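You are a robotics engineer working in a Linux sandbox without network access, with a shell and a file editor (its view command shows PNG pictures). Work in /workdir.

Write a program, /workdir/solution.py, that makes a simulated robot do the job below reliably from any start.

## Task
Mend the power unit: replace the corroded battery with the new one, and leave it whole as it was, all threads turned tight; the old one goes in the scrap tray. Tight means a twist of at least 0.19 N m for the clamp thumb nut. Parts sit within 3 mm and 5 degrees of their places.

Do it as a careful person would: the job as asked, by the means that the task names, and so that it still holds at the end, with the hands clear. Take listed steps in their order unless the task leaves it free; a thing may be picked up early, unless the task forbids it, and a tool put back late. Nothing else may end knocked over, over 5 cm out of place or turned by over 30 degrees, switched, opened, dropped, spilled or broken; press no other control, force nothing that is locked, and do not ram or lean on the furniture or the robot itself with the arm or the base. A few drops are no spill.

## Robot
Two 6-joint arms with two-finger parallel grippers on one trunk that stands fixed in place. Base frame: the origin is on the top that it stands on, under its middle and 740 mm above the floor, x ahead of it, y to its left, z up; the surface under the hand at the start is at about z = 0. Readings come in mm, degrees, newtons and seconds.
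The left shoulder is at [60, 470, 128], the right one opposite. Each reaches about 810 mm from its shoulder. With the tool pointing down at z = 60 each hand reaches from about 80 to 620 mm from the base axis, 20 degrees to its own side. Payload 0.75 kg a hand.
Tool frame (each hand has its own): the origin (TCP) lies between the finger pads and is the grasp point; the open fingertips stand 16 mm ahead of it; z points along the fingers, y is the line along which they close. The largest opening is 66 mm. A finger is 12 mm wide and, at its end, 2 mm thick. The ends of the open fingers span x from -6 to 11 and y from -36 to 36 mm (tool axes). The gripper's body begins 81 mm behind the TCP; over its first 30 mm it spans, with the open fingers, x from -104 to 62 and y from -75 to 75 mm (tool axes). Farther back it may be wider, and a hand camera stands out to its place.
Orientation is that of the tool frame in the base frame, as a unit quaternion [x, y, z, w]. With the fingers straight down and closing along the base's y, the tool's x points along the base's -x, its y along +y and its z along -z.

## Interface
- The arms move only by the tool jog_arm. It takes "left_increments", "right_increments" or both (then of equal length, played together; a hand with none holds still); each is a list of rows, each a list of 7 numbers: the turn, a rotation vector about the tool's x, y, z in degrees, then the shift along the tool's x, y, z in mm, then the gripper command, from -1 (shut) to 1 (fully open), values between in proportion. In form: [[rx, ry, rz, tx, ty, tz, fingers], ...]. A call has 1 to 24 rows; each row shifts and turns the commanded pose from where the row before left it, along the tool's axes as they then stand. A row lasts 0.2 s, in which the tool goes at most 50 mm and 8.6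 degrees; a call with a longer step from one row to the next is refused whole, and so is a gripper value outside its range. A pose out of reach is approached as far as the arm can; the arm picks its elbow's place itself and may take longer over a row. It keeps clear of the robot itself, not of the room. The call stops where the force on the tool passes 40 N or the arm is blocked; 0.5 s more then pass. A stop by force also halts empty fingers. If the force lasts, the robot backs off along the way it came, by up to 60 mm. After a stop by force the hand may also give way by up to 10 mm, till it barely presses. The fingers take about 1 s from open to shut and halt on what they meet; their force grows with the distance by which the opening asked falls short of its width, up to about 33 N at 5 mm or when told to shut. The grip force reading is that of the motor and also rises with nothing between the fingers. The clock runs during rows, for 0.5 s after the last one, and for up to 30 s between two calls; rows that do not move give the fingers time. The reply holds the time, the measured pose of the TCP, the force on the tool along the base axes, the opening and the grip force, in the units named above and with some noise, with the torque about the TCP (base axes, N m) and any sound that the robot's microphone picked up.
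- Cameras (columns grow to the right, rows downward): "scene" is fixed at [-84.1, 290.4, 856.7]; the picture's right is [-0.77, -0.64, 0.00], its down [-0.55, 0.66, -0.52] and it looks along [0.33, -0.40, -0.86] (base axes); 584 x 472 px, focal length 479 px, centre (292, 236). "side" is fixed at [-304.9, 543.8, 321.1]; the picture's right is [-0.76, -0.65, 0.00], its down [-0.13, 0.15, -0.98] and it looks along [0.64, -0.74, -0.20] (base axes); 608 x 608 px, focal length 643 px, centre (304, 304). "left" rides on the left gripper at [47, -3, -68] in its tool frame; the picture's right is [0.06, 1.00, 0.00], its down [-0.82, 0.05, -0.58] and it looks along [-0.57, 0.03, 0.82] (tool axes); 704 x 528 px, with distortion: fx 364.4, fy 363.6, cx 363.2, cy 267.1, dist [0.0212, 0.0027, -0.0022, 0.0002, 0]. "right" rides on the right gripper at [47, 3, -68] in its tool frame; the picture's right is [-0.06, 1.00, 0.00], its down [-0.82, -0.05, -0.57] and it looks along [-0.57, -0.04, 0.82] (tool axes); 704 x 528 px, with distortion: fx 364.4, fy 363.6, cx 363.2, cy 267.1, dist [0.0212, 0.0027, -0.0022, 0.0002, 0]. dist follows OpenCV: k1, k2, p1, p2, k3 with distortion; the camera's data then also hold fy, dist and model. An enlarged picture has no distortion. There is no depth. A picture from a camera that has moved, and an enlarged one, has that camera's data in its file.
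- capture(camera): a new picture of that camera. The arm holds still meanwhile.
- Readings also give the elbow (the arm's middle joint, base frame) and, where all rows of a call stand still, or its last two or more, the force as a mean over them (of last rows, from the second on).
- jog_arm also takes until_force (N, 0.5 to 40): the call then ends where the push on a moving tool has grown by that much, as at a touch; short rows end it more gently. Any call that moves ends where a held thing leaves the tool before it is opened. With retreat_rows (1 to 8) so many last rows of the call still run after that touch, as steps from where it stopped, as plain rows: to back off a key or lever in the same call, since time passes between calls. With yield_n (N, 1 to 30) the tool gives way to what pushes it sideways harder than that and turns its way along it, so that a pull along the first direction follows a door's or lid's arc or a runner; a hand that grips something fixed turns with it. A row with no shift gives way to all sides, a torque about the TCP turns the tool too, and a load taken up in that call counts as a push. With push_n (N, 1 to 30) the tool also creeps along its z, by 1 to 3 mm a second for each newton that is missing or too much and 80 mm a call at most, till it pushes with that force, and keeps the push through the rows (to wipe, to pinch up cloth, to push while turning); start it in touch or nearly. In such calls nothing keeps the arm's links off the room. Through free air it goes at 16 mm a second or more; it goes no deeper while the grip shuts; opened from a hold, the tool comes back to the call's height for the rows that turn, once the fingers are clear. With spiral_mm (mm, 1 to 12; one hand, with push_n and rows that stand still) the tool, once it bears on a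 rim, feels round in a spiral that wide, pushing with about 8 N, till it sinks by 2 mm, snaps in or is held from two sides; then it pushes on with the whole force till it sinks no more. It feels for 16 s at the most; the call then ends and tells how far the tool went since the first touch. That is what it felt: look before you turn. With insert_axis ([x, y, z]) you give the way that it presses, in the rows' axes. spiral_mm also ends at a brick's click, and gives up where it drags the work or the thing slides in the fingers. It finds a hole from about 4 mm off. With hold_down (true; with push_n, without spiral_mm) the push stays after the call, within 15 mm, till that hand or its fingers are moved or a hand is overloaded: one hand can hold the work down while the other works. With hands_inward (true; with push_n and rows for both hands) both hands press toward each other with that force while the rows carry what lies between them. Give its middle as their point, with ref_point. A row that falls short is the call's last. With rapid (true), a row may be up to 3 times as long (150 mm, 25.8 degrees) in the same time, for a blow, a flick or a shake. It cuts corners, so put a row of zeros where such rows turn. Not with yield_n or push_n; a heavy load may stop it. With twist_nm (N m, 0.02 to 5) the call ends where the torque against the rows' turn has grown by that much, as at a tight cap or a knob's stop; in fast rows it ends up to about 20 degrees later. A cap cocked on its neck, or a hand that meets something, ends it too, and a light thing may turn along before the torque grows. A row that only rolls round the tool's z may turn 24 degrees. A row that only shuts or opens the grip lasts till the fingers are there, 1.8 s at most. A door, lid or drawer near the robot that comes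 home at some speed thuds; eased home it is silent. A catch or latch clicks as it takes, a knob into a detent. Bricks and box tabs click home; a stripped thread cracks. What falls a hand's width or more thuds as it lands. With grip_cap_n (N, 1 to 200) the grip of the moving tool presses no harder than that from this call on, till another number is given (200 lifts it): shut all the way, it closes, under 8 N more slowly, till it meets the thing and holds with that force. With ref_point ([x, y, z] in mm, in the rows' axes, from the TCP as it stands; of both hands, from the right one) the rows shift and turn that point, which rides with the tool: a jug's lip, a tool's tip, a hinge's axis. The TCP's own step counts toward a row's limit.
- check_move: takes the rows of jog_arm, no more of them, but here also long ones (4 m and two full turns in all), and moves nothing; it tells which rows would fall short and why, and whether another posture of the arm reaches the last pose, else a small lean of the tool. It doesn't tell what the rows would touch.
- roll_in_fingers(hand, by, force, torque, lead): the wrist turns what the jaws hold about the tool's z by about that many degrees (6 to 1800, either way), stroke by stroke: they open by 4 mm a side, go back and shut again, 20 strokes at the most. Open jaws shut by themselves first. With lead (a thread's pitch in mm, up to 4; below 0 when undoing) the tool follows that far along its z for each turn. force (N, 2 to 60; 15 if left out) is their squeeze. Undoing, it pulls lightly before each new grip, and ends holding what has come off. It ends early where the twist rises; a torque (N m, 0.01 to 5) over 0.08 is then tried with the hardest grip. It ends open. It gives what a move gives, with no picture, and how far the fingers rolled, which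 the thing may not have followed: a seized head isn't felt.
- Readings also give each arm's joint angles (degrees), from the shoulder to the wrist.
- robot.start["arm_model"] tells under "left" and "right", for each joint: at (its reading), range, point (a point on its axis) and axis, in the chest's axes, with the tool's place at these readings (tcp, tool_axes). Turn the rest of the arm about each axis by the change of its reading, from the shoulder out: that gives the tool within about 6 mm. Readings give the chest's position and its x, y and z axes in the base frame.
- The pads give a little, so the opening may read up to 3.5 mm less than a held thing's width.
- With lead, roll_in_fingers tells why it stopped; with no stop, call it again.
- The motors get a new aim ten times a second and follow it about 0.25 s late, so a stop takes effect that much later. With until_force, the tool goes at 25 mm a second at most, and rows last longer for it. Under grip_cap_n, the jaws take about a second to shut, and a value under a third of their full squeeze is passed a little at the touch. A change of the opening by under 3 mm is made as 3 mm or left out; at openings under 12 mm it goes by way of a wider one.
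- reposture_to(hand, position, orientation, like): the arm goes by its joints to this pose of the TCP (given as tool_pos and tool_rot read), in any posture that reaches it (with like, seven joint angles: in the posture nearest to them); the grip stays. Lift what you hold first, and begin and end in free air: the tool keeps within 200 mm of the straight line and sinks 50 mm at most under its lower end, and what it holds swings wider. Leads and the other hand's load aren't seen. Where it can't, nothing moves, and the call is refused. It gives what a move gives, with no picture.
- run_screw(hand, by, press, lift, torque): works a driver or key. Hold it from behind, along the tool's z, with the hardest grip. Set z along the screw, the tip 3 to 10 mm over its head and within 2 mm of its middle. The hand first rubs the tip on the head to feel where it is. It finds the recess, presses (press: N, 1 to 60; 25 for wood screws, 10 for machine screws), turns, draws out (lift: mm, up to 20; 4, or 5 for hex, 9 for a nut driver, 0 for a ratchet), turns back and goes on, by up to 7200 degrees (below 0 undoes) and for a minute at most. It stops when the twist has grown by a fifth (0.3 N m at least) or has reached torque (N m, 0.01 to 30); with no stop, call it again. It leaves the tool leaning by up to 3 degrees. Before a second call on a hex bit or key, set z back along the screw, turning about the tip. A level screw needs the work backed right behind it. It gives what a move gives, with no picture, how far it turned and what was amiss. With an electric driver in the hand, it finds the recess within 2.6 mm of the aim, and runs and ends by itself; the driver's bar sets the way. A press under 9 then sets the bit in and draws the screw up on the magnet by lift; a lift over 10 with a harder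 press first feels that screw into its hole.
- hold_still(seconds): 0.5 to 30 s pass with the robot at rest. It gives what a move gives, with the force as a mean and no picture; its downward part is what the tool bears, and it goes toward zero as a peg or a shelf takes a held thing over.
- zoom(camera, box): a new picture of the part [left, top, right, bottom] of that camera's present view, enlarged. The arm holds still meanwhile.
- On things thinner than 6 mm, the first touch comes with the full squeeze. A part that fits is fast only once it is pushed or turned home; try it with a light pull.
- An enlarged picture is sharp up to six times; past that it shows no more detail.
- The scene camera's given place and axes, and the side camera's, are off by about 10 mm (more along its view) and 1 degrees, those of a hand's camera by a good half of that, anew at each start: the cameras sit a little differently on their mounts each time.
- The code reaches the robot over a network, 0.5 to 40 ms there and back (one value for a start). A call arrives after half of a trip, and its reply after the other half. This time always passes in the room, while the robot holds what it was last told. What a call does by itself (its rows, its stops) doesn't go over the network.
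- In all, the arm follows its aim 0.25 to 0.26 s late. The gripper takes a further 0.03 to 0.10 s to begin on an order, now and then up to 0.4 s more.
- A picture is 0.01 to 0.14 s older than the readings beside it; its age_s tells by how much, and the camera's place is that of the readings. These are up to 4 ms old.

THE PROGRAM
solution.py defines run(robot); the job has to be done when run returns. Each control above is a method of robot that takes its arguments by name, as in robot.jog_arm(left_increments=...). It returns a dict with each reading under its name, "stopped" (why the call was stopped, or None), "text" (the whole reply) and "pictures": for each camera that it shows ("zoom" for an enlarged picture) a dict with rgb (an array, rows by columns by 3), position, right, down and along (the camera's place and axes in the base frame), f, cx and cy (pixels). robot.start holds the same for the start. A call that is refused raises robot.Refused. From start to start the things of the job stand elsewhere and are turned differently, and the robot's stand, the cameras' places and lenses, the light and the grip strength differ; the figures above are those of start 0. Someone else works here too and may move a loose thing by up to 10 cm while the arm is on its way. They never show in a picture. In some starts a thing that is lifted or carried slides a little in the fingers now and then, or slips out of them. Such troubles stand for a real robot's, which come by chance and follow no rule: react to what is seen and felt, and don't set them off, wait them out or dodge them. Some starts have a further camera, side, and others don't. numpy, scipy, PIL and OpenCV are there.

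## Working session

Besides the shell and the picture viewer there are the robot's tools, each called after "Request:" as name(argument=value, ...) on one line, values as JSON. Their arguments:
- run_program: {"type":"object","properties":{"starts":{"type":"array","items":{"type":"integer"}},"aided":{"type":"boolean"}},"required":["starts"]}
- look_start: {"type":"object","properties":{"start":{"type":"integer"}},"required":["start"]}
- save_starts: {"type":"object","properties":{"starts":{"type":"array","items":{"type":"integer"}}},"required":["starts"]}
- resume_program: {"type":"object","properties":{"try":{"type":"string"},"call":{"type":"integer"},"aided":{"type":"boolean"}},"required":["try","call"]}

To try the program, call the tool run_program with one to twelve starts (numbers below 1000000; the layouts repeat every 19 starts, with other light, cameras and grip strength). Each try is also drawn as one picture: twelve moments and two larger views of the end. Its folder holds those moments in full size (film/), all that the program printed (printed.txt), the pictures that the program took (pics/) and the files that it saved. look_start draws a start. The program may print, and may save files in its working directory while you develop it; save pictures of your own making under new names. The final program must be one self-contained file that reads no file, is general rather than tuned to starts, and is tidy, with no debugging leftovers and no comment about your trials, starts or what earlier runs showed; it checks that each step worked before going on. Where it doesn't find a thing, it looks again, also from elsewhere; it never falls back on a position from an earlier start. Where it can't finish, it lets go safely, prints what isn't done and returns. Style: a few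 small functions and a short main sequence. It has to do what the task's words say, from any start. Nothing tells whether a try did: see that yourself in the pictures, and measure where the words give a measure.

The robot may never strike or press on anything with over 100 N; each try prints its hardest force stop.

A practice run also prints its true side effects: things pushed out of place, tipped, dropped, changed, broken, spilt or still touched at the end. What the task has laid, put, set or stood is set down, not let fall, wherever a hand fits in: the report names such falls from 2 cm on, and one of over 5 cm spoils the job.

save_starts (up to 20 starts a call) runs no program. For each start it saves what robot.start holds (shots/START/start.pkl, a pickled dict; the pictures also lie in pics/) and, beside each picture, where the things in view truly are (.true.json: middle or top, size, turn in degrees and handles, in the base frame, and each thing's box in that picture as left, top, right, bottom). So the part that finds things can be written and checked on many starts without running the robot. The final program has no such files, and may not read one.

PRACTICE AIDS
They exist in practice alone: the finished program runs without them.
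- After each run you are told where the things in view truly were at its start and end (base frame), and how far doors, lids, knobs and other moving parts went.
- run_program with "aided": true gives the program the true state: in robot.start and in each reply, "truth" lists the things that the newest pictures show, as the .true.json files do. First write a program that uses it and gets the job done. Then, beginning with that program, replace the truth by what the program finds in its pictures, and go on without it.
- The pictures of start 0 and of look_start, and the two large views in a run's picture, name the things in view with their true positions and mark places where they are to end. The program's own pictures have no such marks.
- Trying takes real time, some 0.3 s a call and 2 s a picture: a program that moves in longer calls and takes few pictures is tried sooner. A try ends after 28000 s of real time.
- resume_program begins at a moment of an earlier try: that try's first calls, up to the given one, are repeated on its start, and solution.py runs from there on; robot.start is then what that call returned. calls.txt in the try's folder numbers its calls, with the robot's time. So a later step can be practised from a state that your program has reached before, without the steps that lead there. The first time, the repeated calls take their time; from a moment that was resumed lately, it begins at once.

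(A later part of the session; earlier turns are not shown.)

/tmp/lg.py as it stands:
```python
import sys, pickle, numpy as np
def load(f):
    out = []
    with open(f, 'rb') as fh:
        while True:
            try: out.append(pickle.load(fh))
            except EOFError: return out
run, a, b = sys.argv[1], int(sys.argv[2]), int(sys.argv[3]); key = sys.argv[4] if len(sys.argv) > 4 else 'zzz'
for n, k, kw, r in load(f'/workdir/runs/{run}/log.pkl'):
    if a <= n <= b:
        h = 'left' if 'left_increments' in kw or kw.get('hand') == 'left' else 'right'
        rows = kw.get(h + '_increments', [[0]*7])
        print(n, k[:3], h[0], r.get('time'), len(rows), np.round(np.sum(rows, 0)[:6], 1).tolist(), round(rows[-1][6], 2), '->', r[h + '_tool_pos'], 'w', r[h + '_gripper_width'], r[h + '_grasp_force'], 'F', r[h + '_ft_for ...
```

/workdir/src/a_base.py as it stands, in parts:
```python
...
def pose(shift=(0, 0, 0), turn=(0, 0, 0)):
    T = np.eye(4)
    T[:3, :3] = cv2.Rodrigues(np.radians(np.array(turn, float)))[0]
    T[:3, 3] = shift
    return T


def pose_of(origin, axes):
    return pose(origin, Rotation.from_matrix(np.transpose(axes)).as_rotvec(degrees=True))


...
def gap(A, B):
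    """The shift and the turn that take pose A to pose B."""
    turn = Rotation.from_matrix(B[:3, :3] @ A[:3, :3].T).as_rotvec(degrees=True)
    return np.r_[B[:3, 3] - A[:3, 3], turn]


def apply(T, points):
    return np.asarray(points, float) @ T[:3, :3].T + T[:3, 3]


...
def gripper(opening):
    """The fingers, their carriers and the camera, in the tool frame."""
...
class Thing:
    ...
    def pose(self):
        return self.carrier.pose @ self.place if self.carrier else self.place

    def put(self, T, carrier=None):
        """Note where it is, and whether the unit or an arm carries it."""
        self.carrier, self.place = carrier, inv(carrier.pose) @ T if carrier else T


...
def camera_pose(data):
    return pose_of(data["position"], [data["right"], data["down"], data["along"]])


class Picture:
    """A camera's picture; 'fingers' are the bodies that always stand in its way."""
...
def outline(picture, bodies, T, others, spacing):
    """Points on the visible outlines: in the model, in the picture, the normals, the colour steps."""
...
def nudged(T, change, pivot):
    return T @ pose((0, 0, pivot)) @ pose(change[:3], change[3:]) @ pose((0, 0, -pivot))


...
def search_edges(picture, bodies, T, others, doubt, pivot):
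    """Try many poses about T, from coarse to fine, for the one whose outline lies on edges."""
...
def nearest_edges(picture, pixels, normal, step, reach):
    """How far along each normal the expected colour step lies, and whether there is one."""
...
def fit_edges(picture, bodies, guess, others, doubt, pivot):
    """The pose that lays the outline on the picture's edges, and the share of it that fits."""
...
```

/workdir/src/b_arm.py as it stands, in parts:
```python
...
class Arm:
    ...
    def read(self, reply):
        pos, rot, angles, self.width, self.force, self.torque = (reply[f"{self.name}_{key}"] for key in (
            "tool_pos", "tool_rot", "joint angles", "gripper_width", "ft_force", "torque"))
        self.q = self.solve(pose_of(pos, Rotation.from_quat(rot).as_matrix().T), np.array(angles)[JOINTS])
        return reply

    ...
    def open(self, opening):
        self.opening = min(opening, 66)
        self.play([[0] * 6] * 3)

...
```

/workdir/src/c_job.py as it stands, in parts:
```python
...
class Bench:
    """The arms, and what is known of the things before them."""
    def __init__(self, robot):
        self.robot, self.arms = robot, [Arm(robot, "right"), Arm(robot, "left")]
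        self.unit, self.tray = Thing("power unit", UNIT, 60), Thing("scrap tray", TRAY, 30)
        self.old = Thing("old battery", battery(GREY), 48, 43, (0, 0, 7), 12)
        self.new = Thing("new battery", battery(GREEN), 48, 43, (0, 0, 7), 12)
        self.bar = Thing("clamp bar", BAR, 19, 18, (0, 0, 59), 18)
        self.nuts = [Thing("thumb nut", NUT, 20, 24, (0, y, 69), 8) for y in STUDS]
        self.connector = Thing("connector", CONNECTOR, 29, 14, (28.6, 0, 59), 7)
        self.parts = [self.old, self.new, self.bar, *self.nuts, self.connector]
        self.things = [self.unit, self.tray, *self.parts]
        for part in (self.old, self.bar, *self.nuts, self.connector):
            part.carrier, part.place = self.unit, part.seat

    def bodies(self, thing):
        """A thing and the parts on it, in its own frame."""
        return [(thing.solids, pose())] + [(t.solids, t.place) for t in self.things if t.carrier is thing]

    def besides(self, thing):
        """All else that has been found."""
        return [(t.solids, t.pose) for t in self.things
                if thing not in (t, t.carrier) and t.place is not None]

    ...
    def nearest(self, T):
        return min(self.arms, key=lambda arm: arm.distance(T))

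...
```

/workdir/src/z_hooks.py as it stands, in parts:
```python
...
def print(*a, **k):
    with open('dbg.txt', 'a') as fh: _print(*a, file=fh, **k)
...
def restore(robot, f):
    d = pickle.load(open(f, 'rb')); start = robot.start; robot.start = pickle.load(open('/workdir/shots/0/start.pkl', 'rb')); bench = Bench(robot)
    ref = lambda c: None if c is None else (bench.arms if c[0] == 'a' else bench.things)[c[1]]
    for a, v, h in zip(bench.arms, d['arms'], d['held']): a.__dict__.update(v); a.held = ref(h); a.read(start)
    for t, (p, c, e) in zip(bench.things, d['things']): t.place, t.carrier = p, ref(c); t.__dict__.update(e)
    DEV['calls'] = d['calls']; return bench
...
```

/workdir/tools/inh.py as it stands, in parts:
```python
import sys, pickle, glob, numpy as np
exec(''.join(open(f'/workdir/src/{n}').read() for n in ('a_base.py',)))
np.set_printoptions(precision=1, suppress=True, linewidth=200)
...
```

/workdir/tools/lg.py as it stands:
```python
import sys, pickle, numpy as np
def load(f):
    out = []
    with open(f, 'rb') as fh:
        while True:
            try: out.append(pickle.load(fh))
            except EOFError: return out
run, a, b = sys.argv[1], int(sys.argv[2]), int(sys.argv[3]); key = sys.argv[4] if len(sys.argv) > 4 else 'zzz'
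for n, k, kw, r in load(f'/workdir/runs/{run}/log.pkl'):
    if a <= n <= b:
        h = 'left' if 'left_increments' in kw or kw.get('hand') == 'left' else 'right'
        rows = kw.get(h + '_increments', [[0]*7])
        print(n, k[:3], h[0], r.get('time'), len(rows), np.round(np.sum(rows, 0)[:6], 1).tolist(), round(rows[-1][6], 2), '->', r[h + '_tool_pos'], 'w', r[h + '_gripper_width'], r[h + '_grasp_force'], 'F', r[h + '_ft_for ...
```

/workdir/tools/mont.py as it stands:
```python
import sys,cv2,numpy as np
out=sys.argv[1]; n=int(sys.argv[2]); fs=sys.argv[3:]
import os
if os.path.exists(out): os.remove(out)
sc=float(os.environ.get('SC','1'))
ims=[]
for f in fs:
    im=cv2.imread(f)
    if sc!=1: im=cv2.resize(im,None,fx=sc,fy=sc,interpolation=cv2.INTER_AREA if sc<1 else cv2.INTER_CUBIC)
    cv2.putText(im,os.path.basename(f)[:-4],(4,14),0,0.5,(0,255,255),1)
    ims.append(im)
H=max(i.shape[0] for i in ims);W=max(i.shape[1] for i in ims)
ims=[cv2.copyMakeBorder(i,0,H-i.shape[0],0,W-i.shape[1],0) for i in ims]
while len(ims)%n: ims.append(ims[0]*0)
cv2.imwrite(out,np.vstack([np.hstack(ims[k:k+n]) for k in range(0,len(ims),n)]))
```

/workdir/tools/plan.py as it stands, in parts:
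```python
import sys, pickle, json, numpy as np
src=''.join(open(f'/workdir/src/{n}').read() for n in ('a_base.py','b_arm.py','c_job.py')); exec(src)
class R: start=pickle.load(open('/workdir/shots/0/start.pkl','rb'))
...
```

View /tmp/a.png

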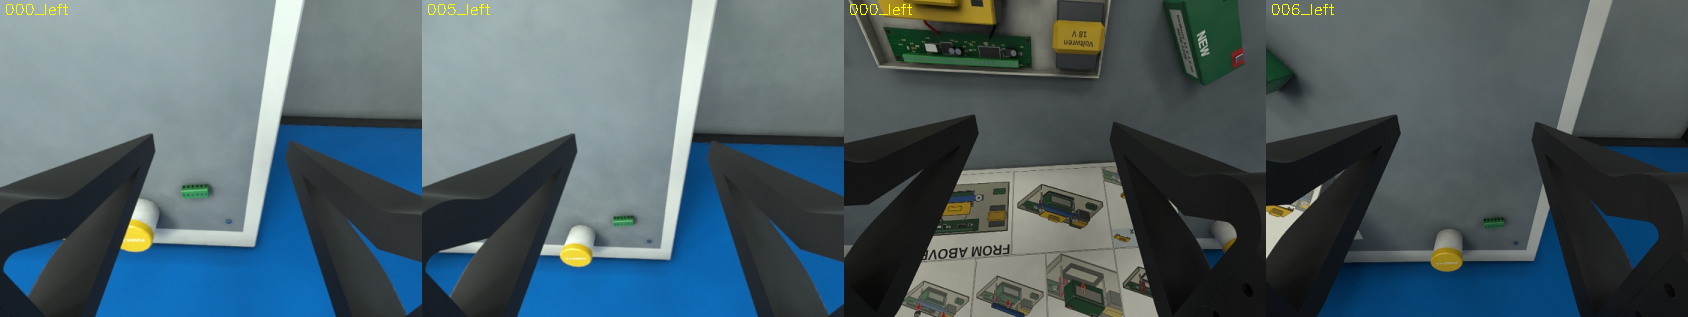

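```bash
cd /workdir; cat > tools/off.py <<'E'
import sys, pickle, glob, numpy as np
exec(''.join(open(f'/workdir/src/{n}').read() for n in ('a_base.py', 'b_arm.py', 'c_job.py')))
np.set_printoptions(precision=1, suppress=True, linewidth=200)
class R: start = pickle.load(open('/workdir/shots/0/start.pkl', 'rb'))
B = Bench(R)
def load(f):
    L = pickle.load(open(f, 'rb'))
    rgb = cv2.imdecode(L['rgb'], 1); K = L['K']
    p = Picture(dict(rgb=rgb, f=K[0][0], fy=K[0][1], cx=K[1][0] + .5, cy=K[1][1] + .5, dist=K[2]), L['place'], [(gripper(L['width'])[1:], L['fingers'])]); p.raw = rgb
    thing = None
    for t, (n, T, c) in zip(B.things, L['things']):
        t.carrier, t.place = None, T
        if c == 'power unit': t.put(T, B.unit)
        if n == L['name'] and T is not None and norm(T - L['T']) < 1e-6 or n == L['name'] and 'nut' not in n: thing = t
    L['carrier'] = next((c for n, T, c in L['things'] if n == L['name'] and c in ('left', 'right')), None)
    return L, p, thing
def draw(p, bodies, T, others, s=2):
    im = cv2.resize(p.raw[:, :, ::-1], None, fx=s, fy=s, interpolation=cv2.INTER_CUBIC)
    P, px, N, st = outline(p, bodies, T, others, 7); m, f = nearest_edges(p, px, N, st, 2); ok = f & (abs(m) < 1)
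    for q, o in zip((px + .5) * s - .5, ok): cv2.circle(im, tuple(np.round(q * 8).astype(int).tolist()), 10, (0, 255, 0) if o else (0, 0, 255), -1, cv2.LINE_AA, 3)
    return im
E
cat > /tmp/t.py <<'E'
exec(open('/workdir/tools/off.py').read())
ims=[]
for f in ('060_start12/L041', '060_start12/L054'):
    L,p,t=load(f'/workdir/runs/{f}.pkl'); print(gap(pose(), inv(L['T'])@p.place)[:3])
    ims.append(draw(p,B.bodies(t),L['T'],B.besides(t))[:900,430:1150])
cv2.imwrite('/tmp/a.png',np.hstack(ims))
E
python3 /tmp/t.py
```

```text
[ -2.8  53.2 122.8]
[ -3.7  29.3 180.3]
```

View /tmp/a.png

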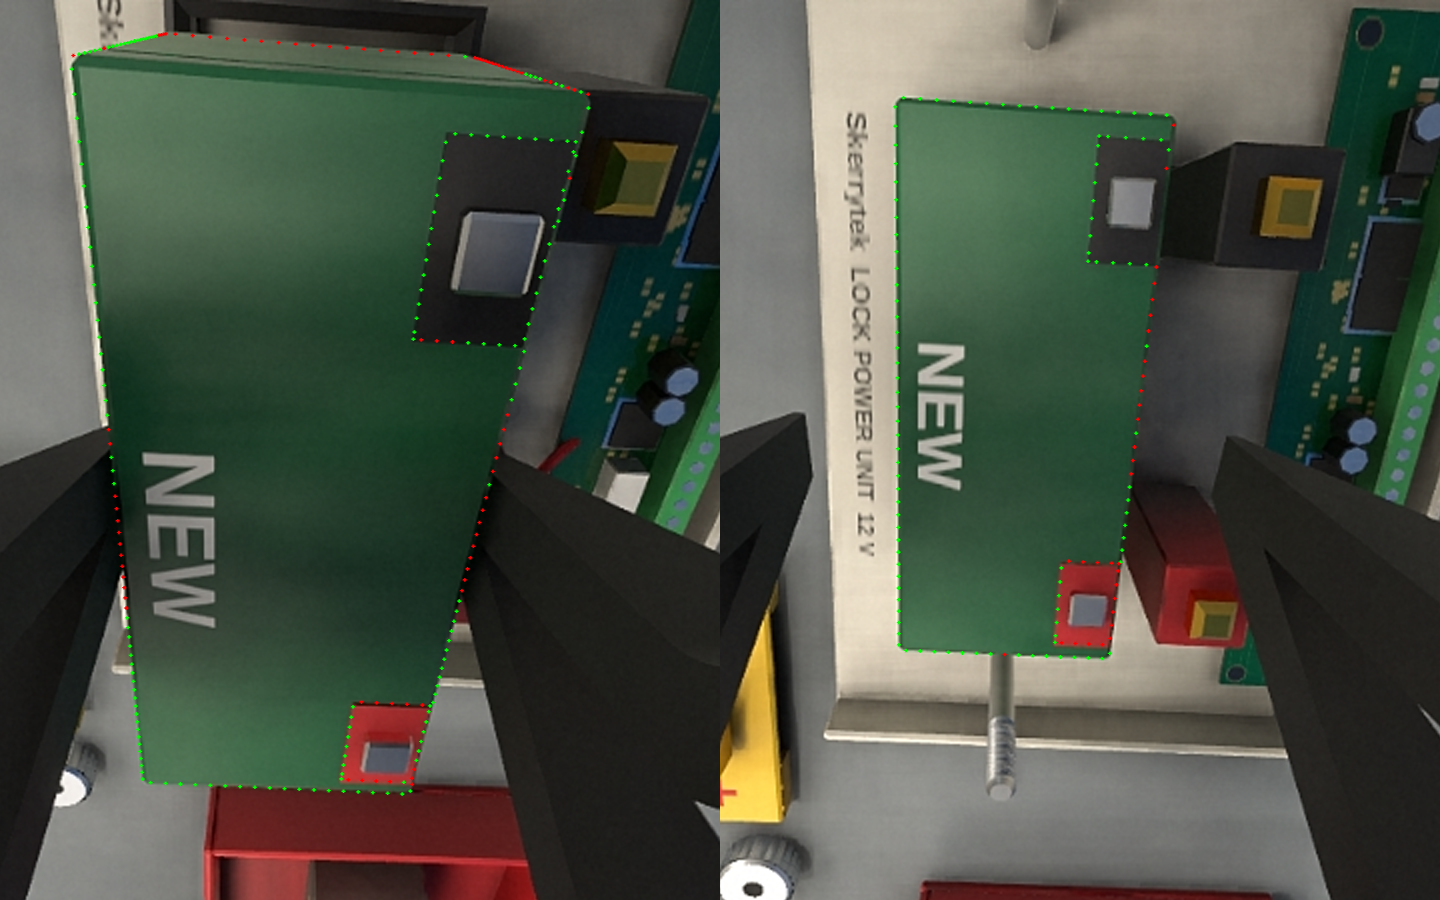

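```bash
cd /workdir/runs/060_start12; SC=1 python3 ../../tools/mont.py /tmp/a.png 2 L042.jpg L043.jpg; cd /workdir; python3 tools/lg.py 060_start12 309 327 'new b' | cut -c1-200
```

```text
309 jog l 543.6 6 [0.1, 0.3, -0.5, 1.2, -1.6, 50.3] -1.0 -> [162.7, -32.3, 86.5] w 42.6 32.9 F [0.6, -1.2, -3.8] T 0.0  [([161.0, -31.0, 71.0], 1)]
311 jog l 545.7 5 [0.2, -3.1, 0.0, -2.2, 4.0, 3.4] -1.0 -> [164.4, -34.5, 71.2] w 42.6 32.8 F [1.5, -4.7, -3.7] T 0.0  [([163.0, -34.0, 55.0], 1)]
312 jog l 547.0 4 [-0.4, 0.9, 0.1, 1.4, -0.5, 9.2] -1.0 -> [166.0, -34.1, 69.0] w 42.6 33.1 F [0.5, -2.1, -4.1] T 0.02  [([164.0, -34.0, 53.0], 1)]
313 jog l 548.3 4 [0.6, 0.3, -0.2, 1.2, -1.0, 0.5] -1.0 -> [165.3, -34.0, 68.8] w 42.6 32.8 F [0.0, 1.6, -5.2] T 0.01  [([163.0, -34.0, 53.0], 1)]
314 jog l 549.0 1 [-0.3, -0.3, -0.1, -2.2, 0.9, -2.2] -1.0 -> [165.1, -33.8, 69.4] w 42.6 32.8 F [-0.6, 6.4, -6.5] T -0.03  [([163.0, -34.0, 54.0], 1)]
316 jog l 550.7 4 [0.3, -0.4, -0.2, 1.4, -0.2, -3.6] -1.0 -> [164.5, -32.7, 66.2] w 42.6 32.5 F [0.9, -6.2, -4.9] T 0.0  [([163.0, -32.0, 50.0], 1)]
317 jog l 552.1 4 [-0.2, 0.3, 0.4, -2.9, 0.4, 0.4] -1.0 -> [164.8, -34.0, 68.9] w 42.6 32.3 F [-1.5, 6.5, -6.6] T 0.01  [([163.0, -34.0, 53.0], 1)]
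318 jog l 553.4 4 [0.1, 0.6, 0.3, 2.8, -0.6, 2.8] -1.0 -> [164.7, -33.6, 68.8] w 42.6 32.4 F [0.6, -2.3, -4.9] T -0.04  [([163.0, -33.0, 53.0], 1)]
319 jog l 554.1 1 [-0.1, -0.4, -0.2, -1.4, 0.0, -0.9] -1.0 -> [164.6, -33.0, 68.6] w 42.6 32.3 F [-0.9, 4.6, -6.2] T 0.03  [([163.0, -33.0, 53.0], 1)]
320 jog l 555.6 5 [0.4, 1.8, -0.0, 2.1, -0.3, 16.2] -1.0 -> [164.3, -31.9, 59.6] w 42.6 33.5 F [-1.3, 7.6, -3.6] T 0.04  [([162.0, -31.0, 44.0], 1)]
321 jog l 556.3 1 [0.1, -0.2, 0.3, 1.0, -1.6, 4.0] -1.0 -> [164.5, -31.5, 58.6] w 42.8 33.5 F [-0.1, 4.0, 11.4] T 0.01  [([162.0, -31.0, 43.0], 1)]
322 jog l 557.1 1 [0.0, 0.0, 0.0, 0.0, 0.0, 2.0] -1.0 -> [164.5, -30.9, 58.1] w 42.8 32.8 F [0.0, 5.8, 11.6] T -0.01  [([163.0, -31.0, 42.0], 1)]
323 jog l 557.8 1 [0.0, 0.0, 0.0, 0.0, 0.0, 2.0] -1.0 -> [164.3, -29.7, 55.7] w 42.8 32.8 F [-1.2, 6.7, 11.4] T -0.02  [([162.0, -30.0, 40.0], 3)]
324 jog l 558.5 1 [0.0, 0.0, 0.0, 0.0, 0.0, 2.0] -1.0 -> [164.3, -29.5, 55.3] w 42.8 32.7 F [-0.9, 8.8, 12.7] T 0.01  [([162.0, -29.0, 40.0], 4)]
325 jog l 559.2 1 [0.0, 0.0, 0.0, 0.0, 0.0, 2.0] -1.0 -> [164.5, -28.9, 54.1] w 42.8 32.4 F [-1.7, 11.5, 11.9] T 0.04  [([162.0, -29.0, 39.0], 5)]
326 jog l 559.9 1 [0.0, 0.0, 0.0, 0.0, 0.0, 2.0] -1.0 -> [164.5, -28.8, 53.9] w 42.6 32.4 F [-1.4, 12.0, 16.1] T 0.08  [([162.0, -29.0, 39.0], 5)]
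327 jog l 562.3 9 [-0.7, -1.2, 0.0, -0.6, 1.9, -45.0] -1.0 -> [163.7, -28.5, 65.3] w 42.6 33.3 F [0.0, 0.2, -8.0] T -0.02  [([162.0, -28.0, 50.0], 4)]
```

View /tmp/a.png

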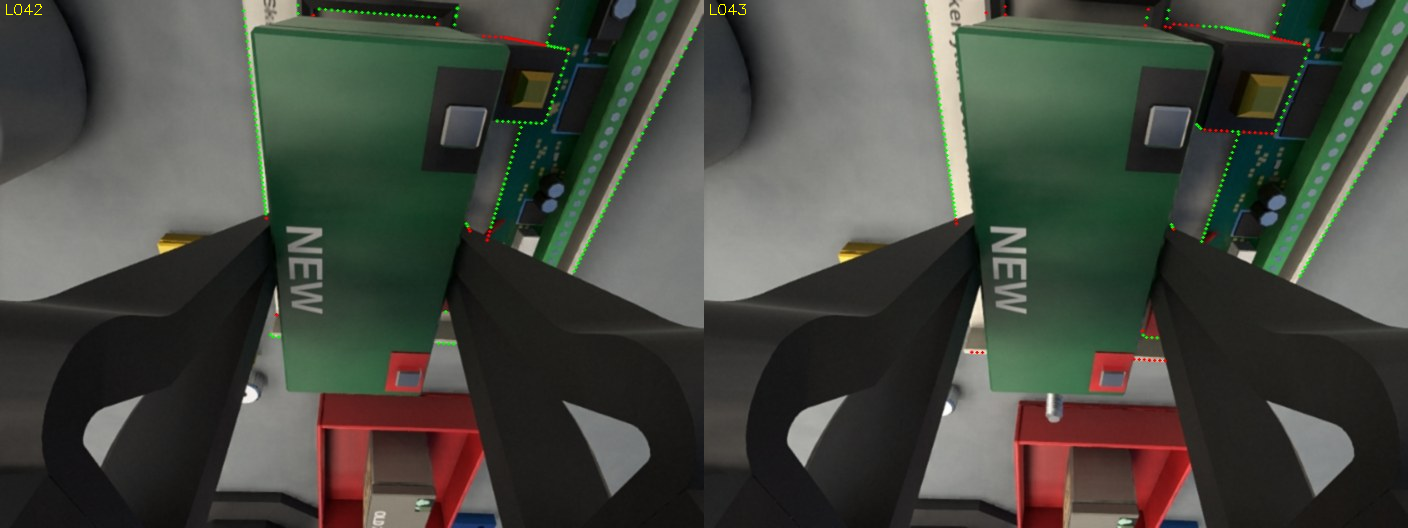

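```bash
cd /workdir; cat > /tmp/t.py <<'E'
exec(open('/workdir/tools/off.py').read())
def ld(f):
    out = []
    with open(f, 'rb') as fh:
        while True:
            try: out.append(pickle.load(fh))
            except EOFError: return out
st = pickle.load(open('/workdir/runs/060_start12/st_NEW.pkl', 'rb')); a = B.arms[1]; a.__dict__.update(st['arms'][1]); print(a.offset)
L = pickle.load(open('/workdir/runs/060_start12/L041.pkl', 'rb')); place = inv(L['fingers']) @ L['T']
for n, k, kw, r in ld('/workdir/runs/060_start12/log.pkl'):
    if n in (305, 308, 309, 311, 314, 319, 320, 321):
        a.read(r); T = a.pose @ place
        print(n, r['left_tool_pos'], a.pose[:3, 3], a.q, apply(T, (0, 0, 27.5)), gap(pose(), T)[3:], [(t['centre'], t['tilt'], t['foot_top_z']) for t in r['truth'] if 'new b' in t['name']])
E
python3 /tmp/t.py
```

```text
[-0.7  0.1 -0.9  0.7  0.4 -0.8]
305 [122.5, 206.8, 54.6] [124.7 202.9  58. ] [ 77.   -4.9 131.3  -0.5  55.  -59.7] [126.6 206.2  37.4] [  0.8  -0.1 -46.8] [([123.0, 206.0, 37.0], 1, [8.0, 65.0])]
308 [164.7, -32.1, 132.0] [168.6 -33.1 136.1] [ 78.4  33.6  58.9  -0.5  88.3 -12.7] [167.8 -29.5 115.5] [ 0.7 -0.4 -1.4] [([163.0, -30.0, 116.0], 1, [88.0, 145.0])]
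309 [162.7, -32.3, 86.5] [166.7 -33.9  90.5] [ 78.7  35.   65.3  -0.5  80.6 -11.9] [165.9 -30.2  69.9] [ 0.9 -0.4 -0.8] [([161.0, -31.0, 71.0], 1, [42.0, 99.0])]
311 [164.4, -34.5, 71.2] [168.5 -36.3  75.3] [ 78.2  35.1  68.1   0.4  76.3 -12.3] [167.5 -33.2  54.6] [-0.8  0.2 -0.5] [([163.0, -34.0, 55.0], 1, [27.0, 84.0])]
314 [165.1, -33.8, 69.4] [169.2 -35.6  73.4] [ 78.3  35.1  68.4  -0.1  76.  -12.1] [168.3 -32.4  52.8] [-0.6 -0.2 -0.5] [([163.0, -34.0, 54.0], 1, [25.0, 82.0])]
319 [164.6, -33.0, 68.6] [168.7 -34.8  72.6] [ 78.3  35.   68.7  -0.   75.9 -12.1] [167.8 -31.6  52. ] [-0.5 -0.2 -0.5] [([163.0, -33.0, 53.0], 1, [25.0, 81.0])]
320 [164.3, -31.9, 59.6] [168.4 -33.8  63.6] [ 78.3  36.2  68.5   0.1  76.2 -12.1] [167.4 -30.2  43. ] [ 0.6  0.2 -0.5] [([162.0, -31.0, 44.0], 1, [15.0, 72.0])]
321 [164.5, -31.5, 58.6] [168.6 -33.4  62.6] [ 78.2  36.2  68.6   0.1  76.1 -12.3] [167.6 -29.8  42. ] [ 0.7  0.3 -0.6] [([162.0, -31.0, 43.0], 1, [15.0, 71.0])]
```

```bash
cd /workdir; cat >> tools/off.py <<'E'
def ld(f):
    out = []
    with open(f, 'rb') as fh:
        while True:
            try: out.append(pickle.load(fh))
            except EOFError: return out
E
cat > /tmp/t.py <<'E'
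exec(open('/workdir/tools/off.py').read())
import re
for d in sorted(glob.glob('/workdir/runs/060*')):
    st = pickle.load(open(d+'/st_NEW.pkl', 'rb'))
    for a, v in zip(B.arms, st['arms']): a.__dict__.update(v)
    log = {n: r for n, k, kw, r in ld(d + '/log.pkl')}; out = []; seen=set(); allv=[]
    for tag, n, name in re.findall(r'(L\d+) #(\d+) (\w+)', open(d + '/dbg.txt').read()):
        n = int(n)
        if n < st['calls'] - 240 or n in seen or n - 1 not in log: continue
        seen.add(n); L = pickle.load(open(f'{d}/{tag}.pkl', 'rb'))
        for a in B.arms: a.read(log[n - 1])
        a = B.nearest(L['fingers']); a = min(B.arms, key=lambda a: norm(gap(a.pose, L['fingers'])[:3]))
        g = gap(a.pose, L['fingers']); allv.append(norm(g[:3]))
        if norm(g[:3]) > 1: out.append(f'{tag}{a.name[0]}{name[:3]}{g[:3]}')
    print(d[-7:], 'med %.2f' % np.median(allv), *out)
E
python3 /tmp/t.py; cat runs/060_start12/pics/310_left.json | head -c 900
```

```text
_start1 med 0.77 L025rthu[-0.5 -1.2 -0.4] L034rcla[-0.9  0.2 -0.5] L058rthu[-1.  -0.7 -0.4] L059rthu[-0.9 -0.4 -0.1] L066rthu[-1.   0.2 -0.4] L070rpow[-0.9  0.3 -0.4]
start10 med 0.55 L025rthu[-0.5 -0.8  0.3] L042rnew[-0.7 -0.7 -0.2]
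start12 med 0.98 L020rpow[ 0.1  1.  -0.3] L021rthu[-1.1  0.1  0. ] L023lpow[ 0.2 -2.7 -0.3] L024lpow[ 0.3 -2.4 -0.1] L025lthu[-2.4  0.1 -0.1] L028rpow[ 0.   1.  -0.3] L030rcla[-1.1  0.9  0.1] L032rpow[ 0.2  1.2 -0.3] L033rpow[ 0.1  1.  -0.3] L038lnew[-0.9 -3.2 -0.1] L039lnew[-1.2 -3.1 -0.1] L040lnew[-1.1 -2.9 -0.2] L041lnew[ 0.2 -2.7 -0.1] L043lpow[ 0.2 -2.5 -0.1] L044lnew[ 0.3 -2.6  0.1] L046lpow[ 0.  -2.7 -0.1] L047lnew[ 0.3 -2.4  0.1] L049lpow[ 0.1 -2.6 -0.5] L050lnew[ 0.5 -2.7 -0.6] L052lpow[ 0.  -2.2 -0.3] L053lpow[ 0.5 -2.4 -0.3] L055rcla[-0.9  0.7 -0.1] L056rcla[-1.2  0.9  0. ] L057rcla[-1.   0.6  0.2] L058rcla[ 0.1  1.  -0.3] L059rcla[-1.1  0.6 -0.2] L068rpow[-1.  -0.5  0.1] L075rcla[-1.1 -0.5  0.1] L077rpow[-1.1 -0.2 -0.1] L087rpow[-1.1 -0.4  0.1] L093lthu[ 0.2 -2.7  0.2] L095lpow[ 0.2 -2.3 -0.3] L097rthu[-0.1  1.1 -0.2] L102rpow[-0.3  1.   0. ] L103rpow[-0.4  0.9 -0.3] L104lpow[ 0.4 -2.6 -0.2] L105lpow[ 0.1 -2.6  0.1] L106rpow[-0.1  1.  -0.4] L108lpow[ 0.1 -2.5 -0.1] L109lpow[-0.  -2.6 -0.2] L119rcon[-0.5  1.  -0.4] L123rpow[-0.1  1.1  0. ]
start15 med 0.75 L032rpow[ 0.6  0.8 -0.1] L036rpow[ 0.6  0.9 -0.2] L055rpow[ 0.7  0.6 -0.3]
start16 med 2.36 L017lcon[-1.2  2.3  0.3] L018lcon[-1.2  2.3  0.2] L023lpow[-1.1  2.   0.2] L024lpow[-1.1  2.3  0.2] L025lthu[2.  1.4 0.7] L026lthu[-1.2  2.   0.3] L027lpow[-1.2  2.1  0.2] L028lpow[-1.3  2.1  0.6] L029lcla[-1.  2. -0.] L030lcla[-1.2  2.   0.7] L038lnew[-1.3  2.   0.2] L039lnew[-1.2  1.7  0.3] L040lnew[-1.1  2.   0. ] L041lnew[-0.9  2.1  0.1] L043lpow[-1.2  2.5 -0. ] L044lpow[-1.2  2.2  0.2] L046lcla[-1.2  2.2  0.5] L047lcla[-0.9  2.2  0.1] L048lcla[-1.   2.2  0.5] L049lcla[-0.9  2.2  0.2] L051lpow[-1.4  2.1  0.2] L052lpow[-1.1  2.   0.6] L054lthu[-1.1  2.4  0.5] L055lthu[-1.   2.   0.4] L056lthu[-1.1  2.3  0.3] L057lthu[-0.9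  2.1  0.3] L059lpow[-1.1  2.2  0.6] L060lthu[-1.1  2.1  0.3] L062lpow[-1.4  2.1  0.1] L071lpow[-1.1  2.2  0.4] L072lpow[-1.   2.1  0.6] L075lpow[-1.1  2.1  0.4] L076lpow[-1.4  2.1  0.4] L077lcon[-1.   2.4  0. ] L078lcon[-1.3  1.9  0.4] L079lcon[-1.2  2.3  0.1] L080lcon[-1.2  2.   0.4] L082lpow[-1.3  2.4 -0. ] L083lpow[-1.1  2.1  0.2]
_start3 med 0.72 L027rpow[-0.6  0.7 -0.6]cat: runs/060_start12/pics/310_left.json: No such file or directory
```

```bash
cd /workdir; ls runs/060_start12/pics | head -12 | tr '\n' ' '; cat runs/060_start12/pics/000_left.json | tr -d ' \n' | head -c 700; echo; cat > /tmp/t.py <<'E'
exec(open('/workdir/tools/off.py').read())
import json, os
np.set_printoptions(precision=2)
for d in ('060_start12','060_start16'):
    s=pickle.load(open('/workdir/shots/%s/start.pkl'%d.split('start')[1],'rb'))
    log = {n: r for n, k, kw, r in ld(f'/workdir/runs/{d}/log.pkl')}; log[-1]=s
    for h in ('left','right'):
      for f in sorted(glob.glob(f'/workdir/runs/{d}/pics/*_{h}.json'))[:5]:
        n=int(os.path.basename(f).split('_')[0]); j=json.load(open(f)); r=log.get(n-1)
        if r is None: continue
        T=pose_of(r[h+'_tool_pos'],Rotation.from_quat(r[h+'_tool_rot']).as_matrix().T)
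        print(d,h,n,gap(pose(),inv(T)@camera_pose(j)))
E
python3 /tmp/t.py
```

```text
000_left.json 000_left.png 000_right.json 000_right.png 000_scene.json 000_scene.png 000_side.json 000_side.png 005_right.json 005_right.png 006_left.json 006_left.png {"position":[293.0,92.8,295.0],"right":[-0.0575,0.9983,0.0101],"down":[0.821,0.0416,0.5694],"along":[0.5681,0.0411,-0.822],"f":364.4,"cx":363.2,"cy":267.1,"fy":363.6,"dist":[0.0212,0.0027,-0.0022,0.0002,0],"model":"radial","age_s":0.07}
060_start12 left 0 [ 48.2   -4.11 -68.76 -28.01 -26.4   83.65]
060_start12 left 28 [  -6.72  -53.97 -126.43  -34.99    0.9    -3.14]
060_start12 left 30 [ -11.88   51.36  -53.12   -2.23   53.04 -164.67]
060_start12 left 33 [ 132.17 -484.47   51.6   -29.75  -25.72   84.52]
060_start12 right 0 [ 47.72   3.38 -69.34 -26.72 -28.61  90.14]
060_start12 right 12 [   4.94  -51.56 -131.46  -34.76   -1.55    2.71]
060_start16 left 0 [ 46.21  -1.24 -68.44 -27.96 -26.34  83.68]
060_start16 right 0 [ 46.62   2.71 -69.15 -26.78 -28.58  90.24]
060_start16 right 11 [  81.52  -69.87 -138.15  -27.04  -30.3    88.56]
```

```bash
cd /workdir; head -12 runs/060_start12/calls.txt | cut -c1-150; ls runs/060_start12/pics | grep png | head -30 | tr '\n' ' '; python3 - <<'E'
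import pickle
s=pickle.load(open('/workdir/shots/12/start.pkl','rb')); print({k:v for k,v in s.items() if k.startswith('left')}); print({k:v for k,v in s['pictures']['left'].items() if k!='rgb'})
E
grep -n "capture" runs/060_start12/calls.txt | head -5 | cut -c1-200
```

```text
1 4.6 s jog_arm
2 9.9 s jog_arm
3 11.5 s jog_arm
4 11.5 s capture
5 11.7 s capture
6 11.8 s capture
7 16.8 s jog_arm
8 16.8 s capture
9 20.6 s jog_arm
10 20.6 s capture
11 24.8 s jog_arm
12 24.8 s capture
000_left.png 000_right.png 000_scene.png 000_side.png 005_right.png 006_left.png 007_scene.png 009_right.png 012_right.png 015_right.png 017_right.png 020_right.png 022_right.png 028_left.png 030_left.png 033_left.png 035_left.png 038_left.png 042_scene.png 044_right.png 047_scene.png 049_left.png 055_right.png 061_right.png 070_right.png 075_right.png 088_right.png 094_right.png 1003_right.png 1021_left.png {'left_tool_pos': [340.8, 97.5, 226.0], 'left_tool_rot': [0.001, 1.0, 0.005, -0.003], 'left_ft_force': [0.4, -1.2, 0.5], 'left_torque': [0.03, 0.02, 0.05], 'left_gripper_width': 66.0, 'left_grasp_force': 0.0, 'left_joint angles': [53.0, 23.1, 0.0, 58.2, 0.0, 99.5, 52.8], 'left_elbow': [164.2, 332.1, 381.1]}
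{'position': array([293. ,  92.8, 295. ]), 'right': array([-0.0575,  0.9983,  0.0101]), 'down': array([0.821 , 0.0416, 0.5694]), 'along': array([ 0.5681,  0.0411, -0.822 ]), 'f': 364.4, 'cx': 363.2, 'cy': 267.1, 'fy': 363.6, 'dist': array([ 0.0212,  0.0027, -0.0022,  0.0002,  0.    ]), 'model': 'radial', 'age_s': 0.07}
4:4 11.5 s capture
5:5 11.7 s capture
6:6 11.8 s capture
8:8 16.8 s capture
10:10 20.6 s capture
```

```bash
cd /workdir; cat > /tmp/t.py <<'E'
exec(open('/workdir/tools/off.py').read())
import json, os
np.set_printoptions(precision=2)
for d in ('060_start12','060_start16','060_start1','060_start3'):
    s=pickle.load(open('/workdir/shots/%s/start.pkl'%d.split('start')[1],'rb'))
    log = {n: r for n, k, kw, r in ld(f'/workdir/runs/{d}/log.pkl')}
    caps=[int(l.split()[0]) for l in open(f'/workdir/runs/{d}/calls.txt') if 'capture' in l]
    fs=sorted([f for f in glob.glob(f'/workdir/runs/{d}/pics/*.json') if '/000_' not in f and 'true' not in f],key=lambda f:int(os.path.basename(f).split('_')[0]))
    res={'left':[],'right':[]}
    def m(r,h,j): return gap(pose(),inv(pose_of(r[h+'_tool_pos'],Rotation.from_quat(r[h+'_tool_rot']).as_matrix().T))@camera_pose(j))
    for n,f in zip(caps,fs):
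        h=f.split('_')[-1][:-5]
        if h in res and n-1 in log: res[h].append(m(log[n-1],h,json.load(open(f))))
    for h in res: print(d,h,len(caps),len(fs),'start',m(s,h,s['pictures'][h]),'later',np.median(res[h],0),'sd',np.std(res[h],0)[:3])
E
python3 /tmp/t.py
```

```text
060_start12 left 109 109 start [ 48.2   -4.11 -68.76 -28.01 -26.4   83.65] later [ 45.9   -3.87 -68.57 -28.11 -26.5   83.64] sd [1.1  0.73 0.18]
060_start12 right 109 109 start [ 47.72   3.38 -69.34 -26.72 -28.61  90.14] later [ 46.92   3.12 -69.24 -26.83 -28.51  90.22] sd [0.38 0.45 0.16]
060_start16 left 78 78 start [ 46.21  -1.24 -68.44 -27.96 -26.34  83.68] later [ 48.55  -2.33 -68.62 -28.07 -26.52  83.64] sd [0.79 0.48 0.2 ]
060_start16 right 78 78 start [ 46.62   2.71 -69.15 -26.78 -28.58  90.24] later [ 46.98   2.47 -69.28 -26.83 -28.47  90.25] sd [0.31 0.35 0.16]
060_start1 left 80 80 start [ 46.94  -4.07 -68.58 -28.09 -26.42  83.63] later [ 47.06  -2.85 -68.57 -28.1  -26.44  83.6 ] sd [1.15 0.93 0.15]
060_start1 right 80 80 start [ 47.42   2.54 -69.44 -26.86 -28.45  90.19] later [ 47.28   3.15 -69.12 -26.87 -28.5   90.18] sd [0.27 0.3  0.14]
060_start3 left 80 80 start [ 48.44  -3.83 -68.67 -28.14 -26.49  83.68] later [ 47.39  -4.19 -68.58 -28.05 -26.48  83.67] sd [1.04 1.02 0.17]
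060_start3 right 80 80 start [ 47.32   2.98 -69.44 -26.83 -28.58  90.22] later [ 46.78   3.26 -69.23 -26.89 -28.56  90.24] sd [0.28 0.25 0.16]
```

```bash
cd /workdir; cat > /tmp/t.py <<'E'
exec(open('/workdir/tools/off.py').read())
import json, os
np.set_printoptions(precision=2)
for d in ('060_start12','060_start16','060_start1','060_start3'):
    log = {n: r for n, k, kw, r in ld(f'/workdir/runs/{d}/log.pkl')}
    caps=[int(l.split()[0]) for l in open(f'/workdir/runs/{d}/calls.txt') if 'capture' in l]
    fs=sorted([f for f in glob.glob(f'/workdir/runs/{d}/pics/*.json') if '/000_' not in f and 'true' not in f],key=lambda f:int(os.path.basename(f).split('_')[0]))
    res={'left':[],'right':[]}
    for n,f in zip(caps,fs):
        h=f.split('_')[-1][:-5]; r=log.get(n-1)
        if h in res and r: res[h].append((pose_of(r[h+'_tool_pos'],Rotation.from_quat(r[h+'_tool_rot']).as_matrix().T), camera_pose(json.load(open(f)))))
    for h in res:
        A=np.vstack([np.hstack([T[:3,:3],np.eye(3)[:,:2]]) for T,C in res[h]]); y=np.concatenate([C[:3,3]-T[:3,3] for T,C in res[h]])
        x=np.linalg.lstsq(A,y,rcond=None)[0]; e=norm((A@x-y).reshape(-1,3),axis=1)
        print(d,h,x,'res med %.2f 90%% %.2f max %.2f'%(np.median(e),np.percentile(e,90),e.max()))
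E
python3 /tmp/t.py; cat > solution.py <<'E'
def run(robot):
    r = robot.capture(camera="left")
    print({k: v for k, v in r.items() if k != "pictures"})
E
```

```text
060_start12 left [ 47.04  -2.8  -68.55  -1.1   -1.21] res med 0.25 90% 0.40 max 0.48
060_start12 right [ 47.07   2.84 -69.26  -0.45   0.33] res med 0.28 90% 0.40 max 0.52
060_start16 left [ 47.    -2.74 -68.59   0.4    1.58] res med 0.27 90% 0.43 max 0.60
060_start16 right [ 47.04   2.87 -69.28   0.51  -0.03] res med 0.26 90% 0.41 max 0.51
060_start1 left [ 47.05  -2.85 -68.56   0.49  -1.39] res med 0.26 90% 0.44 max 0.45
060_start1 right [ 47.02   2.81 -69.12  -0.42  -0.24] res med 0.25 90% 0.40 max 0.58
060_start3 left [ 47.02  -2.85 -68.58  -1.06  -1.33] res med 0.23 90% 0.29 max 0.34
060_start3 right [ 47.05   2.87 -69.25  -0.42   0.25] res med 0.25 90% 0.43 max 0.54
```

Request:
resume_program(try="060_start12", call=3)

```text
start 12: the program ran to its end; ended at 11 s after 1 calls; force stops 0; side effects: none; picture: runs/061_start12/film.png
truly, at the start (base frame, mm): new battery middle [122.0, 203.0, 28.0], turned -137.0 degrees; battery clamp bar middle [163.0, -30.0, 64.0], turned -90.0 degrees; clamp thumb nut middle [163.0, 38.0, 75.0], turned -90.0 degrees; clamp thumb nut middle [163.0, -98.0, 75.0], turned -90.0 degrees; battery connector middle [192.0, -30.0, 72.0], turned -90.0 degrees; corroded battery middle [163.0, -30.0, 35.0], turned -90.0 degrees; scrap tray top [201.0, -290.0, 4.0], turned -90.0 degrees; leaflet middle [473.0, 38.0, 133.0], turned -77.0 degrees; lock power unit middle [191.0, 0.0, 39.0], turned -90.0 degrees; scrap tray middle [201.0, -290.0, 15.0], turned -90.0 degrees
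truly, at the end (base frame, mm): new battery middle [122.0, 203.0, 28.0], turned -137.0 degrees; battery clamp bar middle [163.0, -30.0, 64.0], turned -90.0 degrees; clamp thumb nut middle [163.0, 38.0, 75.0], turned -90.0 degrees; clamp thumb nut middle [163.0, -98.0, 75.0], turned -90.0 degrees; battery connector middle [192.0, -30.0, 72.0], turned -90.0 degrees; corroded battery middle [163.0, -30.0, 35.0], turned -90.0 degrees; scrap tray top [201.0, -290.0, 4.0], turned -90.0 degrees; scrap tray middle [201.0, -290.0, 15.0], turned -90.0 degrees; terminal block middle [536.0, 580.0, 8.0], turned -83.0 degrees; sealed screw tub middle [596.0, 480.0, 32.0], turned -86.0 degrees; product box middle [596.0, -520.0, 30.0], turned -93.0 degrees
{'stopped': None, 'text': 'taken', 'taken': ''}
```

```bash
cd /workdir; sed -i "s/'qmin good %.2f' % v\[v\[:, 0\] < 1.5, 1\].min()/'qmin good %.2f' % v[v[:, 0] < 1.5, 1].min(initial=1)/" tools/bench.py; export OMP_NUM_THREADS=1 OPENBLAS_NUM_THREADS=1; python3 tools/bench.py > /tmp/b0.txt & python3 tools/bench.py /tmp/v1.py > /tmp/b1.txt; wait; cat /tmp/b0.txt; cat /tmp/b1.txt
```

```text
('clamp', 'hand') 20 med 6.48 >1.5: 20 >4: 17 accepted bad 17 qmin good 1.00
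('clamp', 'just') 10 med 5.17 >1.5: 10 >4: 10 accepted bad 10 qmin good 1.00
('clamp', 'near') 6 med 12.70 >1.5: 4 >4: 4 accepted bad 4 qmin good 0.55
('conne', 'hand') 26 med 2.60 >1.5: 16 >4: 0 accepted bad 0 qmin good 0.46
('conne', 'just') 14 med 0.76 >1.5: 5 >4: 3 accepted bad 3 qmin good 0.64
('conne', 'near') 6 med 0.21 >1.5: 0 >4: 0 accepted bad 0 qmin good 0.83
('new b', 'hand') 22 med 0.69 >1.5: 7 >4: 5 accepted bad 5 qmin good 0.39
('new b', 'just') 14 med 0.38 >1.5: 3 >4: 0 accepted bad 0 qmin good 0.51
('new b', 'near') 16 med 1.04 >1.5: 7 >4: 1 accepted bad 0 qmin good 0.47
('old b', 'hand') 12 med 3.22 >1.5: 8 >4: 5 accepted bad 2 qmin good 0.51
('old b', 'near') 6 med 0.70 >1.5: 1 >4: 0 accepted bad 0 qmin good 0.63
('power', 'just') 126 med 0.07 >1.5: 22 >4: 5 accepted bad 5 qmin good 0.69
('power', 'near') 126 med 0.11 >1.5: 31 >4: 24 accepted bad 24 qmin good 0.56
('scrap', 'near') 18 med 0.09 >1.5: 1 >4: 0 accepted bad 0 qmin good 0.76
123.81892585754395
('clamp', 'hand') 20 med 6.48 >1.5: 20 >4: 16 accepted bad 16 qmin good 1.00
('clamp', 'just') 10 med 5.17 >1.5: 10 >4: 10 accepted bad 10 qmin good 1.00
('clamp', 'near') 6 med 0.58 >1.5: 1 >4: 1 accepted bad 1 qmin good 0.55
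('conne', 'hand') 26 med 2.65 >1.5: 16 >4: 0 accepted bad 0 qmin good 0.46
('conne', 'just') 14 med 0.82 >1.5: 6 >4: 4 accepted bad 4 qmin good 0.64
('conne', 'near') 6 med 0.19 >1.5: 0 >4: 0 accepted bad 0 qmin good 0.83
('new b', 'hand') 22 med 0.62 >1.5: 4 >4: 2 accepted bad 2 qmin good 0.40
('new b', 'just') 14 med 0.36 >1.5: 1 >4: 0 accepted bad 0 qmin good 0.55
('new b', 'near') 16 med 0.90 >1.5: 4 >4: 1 accepted bad 0 qmin good 0.46
('old b', 'hand') 12 med 3.65 >1.5: 8 >4: 6 accepted bad 2 qmin good 0.56
('old b', 'near') 6 med 0.66 >1.5: 1 >4: 0 accepted bad 0 qmin good 0.67
('power', 'just') 126 med 0.08 >1.5: 23 >4: 7 accepted bad 7 qmin good 0.69
('power', 'near') 126 med 0.08 >1.5: 26 >4: 19 accepted bad 19 qmin good 0.57
('scrap', 'near') 18 med 0.10 >1.5: 2 >4: 0 accepted bad 0 qmin good 0.76
124.37322211265564
```

```bash
cd /workdir; grep 'clamp bar q' runs/060_start3/dbg.txt | cut -c1-30 | tr '\n' ' '; cat > /tmp/t.py <<'E'
exec(open('/workdir/tools/off.py').read()); exec(open('/tmp/v1.py').read())
import re
ims=[]
for tag in re.findall(r'(L\d+) #\d+ clamp', open('/workdir/runs/060_start3/dbg.txt').read())[2:6]:
    L,p,t=load(f'/workdir/runs/060_start3/{tag}.pkl'); d=np.array(L['doubt'],float)
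    g=nudged(L['T'],np.array([0,2.6,0,0,0,0])*d,t.grip)
    S=search_edges(p,B.bodies(t),g,B.besides(t),d,t.grip); T,q=fit_edges(p,B.bodies(t),g,B.besides(t),d,t.grip)
    print(tag,gap(pose(),inv(L['T'])@S),gap(pose(),inv(L['T'])@T),q)
    ims.append(draw(p,B.bodies(t),T,B.besides(t),1.5)[:,370:720])
cv2.imwrite('/tmp/a.png',np.hstack(ims))
E
python3 /tmp/t.py
```

```text
  L033 #274 clamp bar q0.84 d    L034 #277 clamp bar q0.94 d    L050 #373 clamp bar q1.00 d    L051 #378 clamp bar q1.00 d    L052 #388 clamp bar q0.94 d    L053 #391 clamp bar q0.85 d    L057 #412 clamp bar q0.99 d  L050 [-0.1 -0.1 -0.5  0.3  0.6  0. ] [ 0.   1.   0.2 -0.8 -0.1 -0. ] 0.9668874172185431
L051 [ 0.1  1.1 -0.2 -0.4 -0.3 -0.1] [-0.   5.2  0.  -0.1  0.  -0. ] 0.9175824175824175
L052 [ 0.1  4.8 -0.8 -1.9 -0.1 -0.3] [-0.   6.5  0.  -0.   0.   0. ] 0.8666666666666667
L053 [ 0.1  1.1 -0.3 -0.3 -0.5 -0. ] [ 0.   6.6 -0.   0.2  0.   0. ] 0.7846153846153846
```

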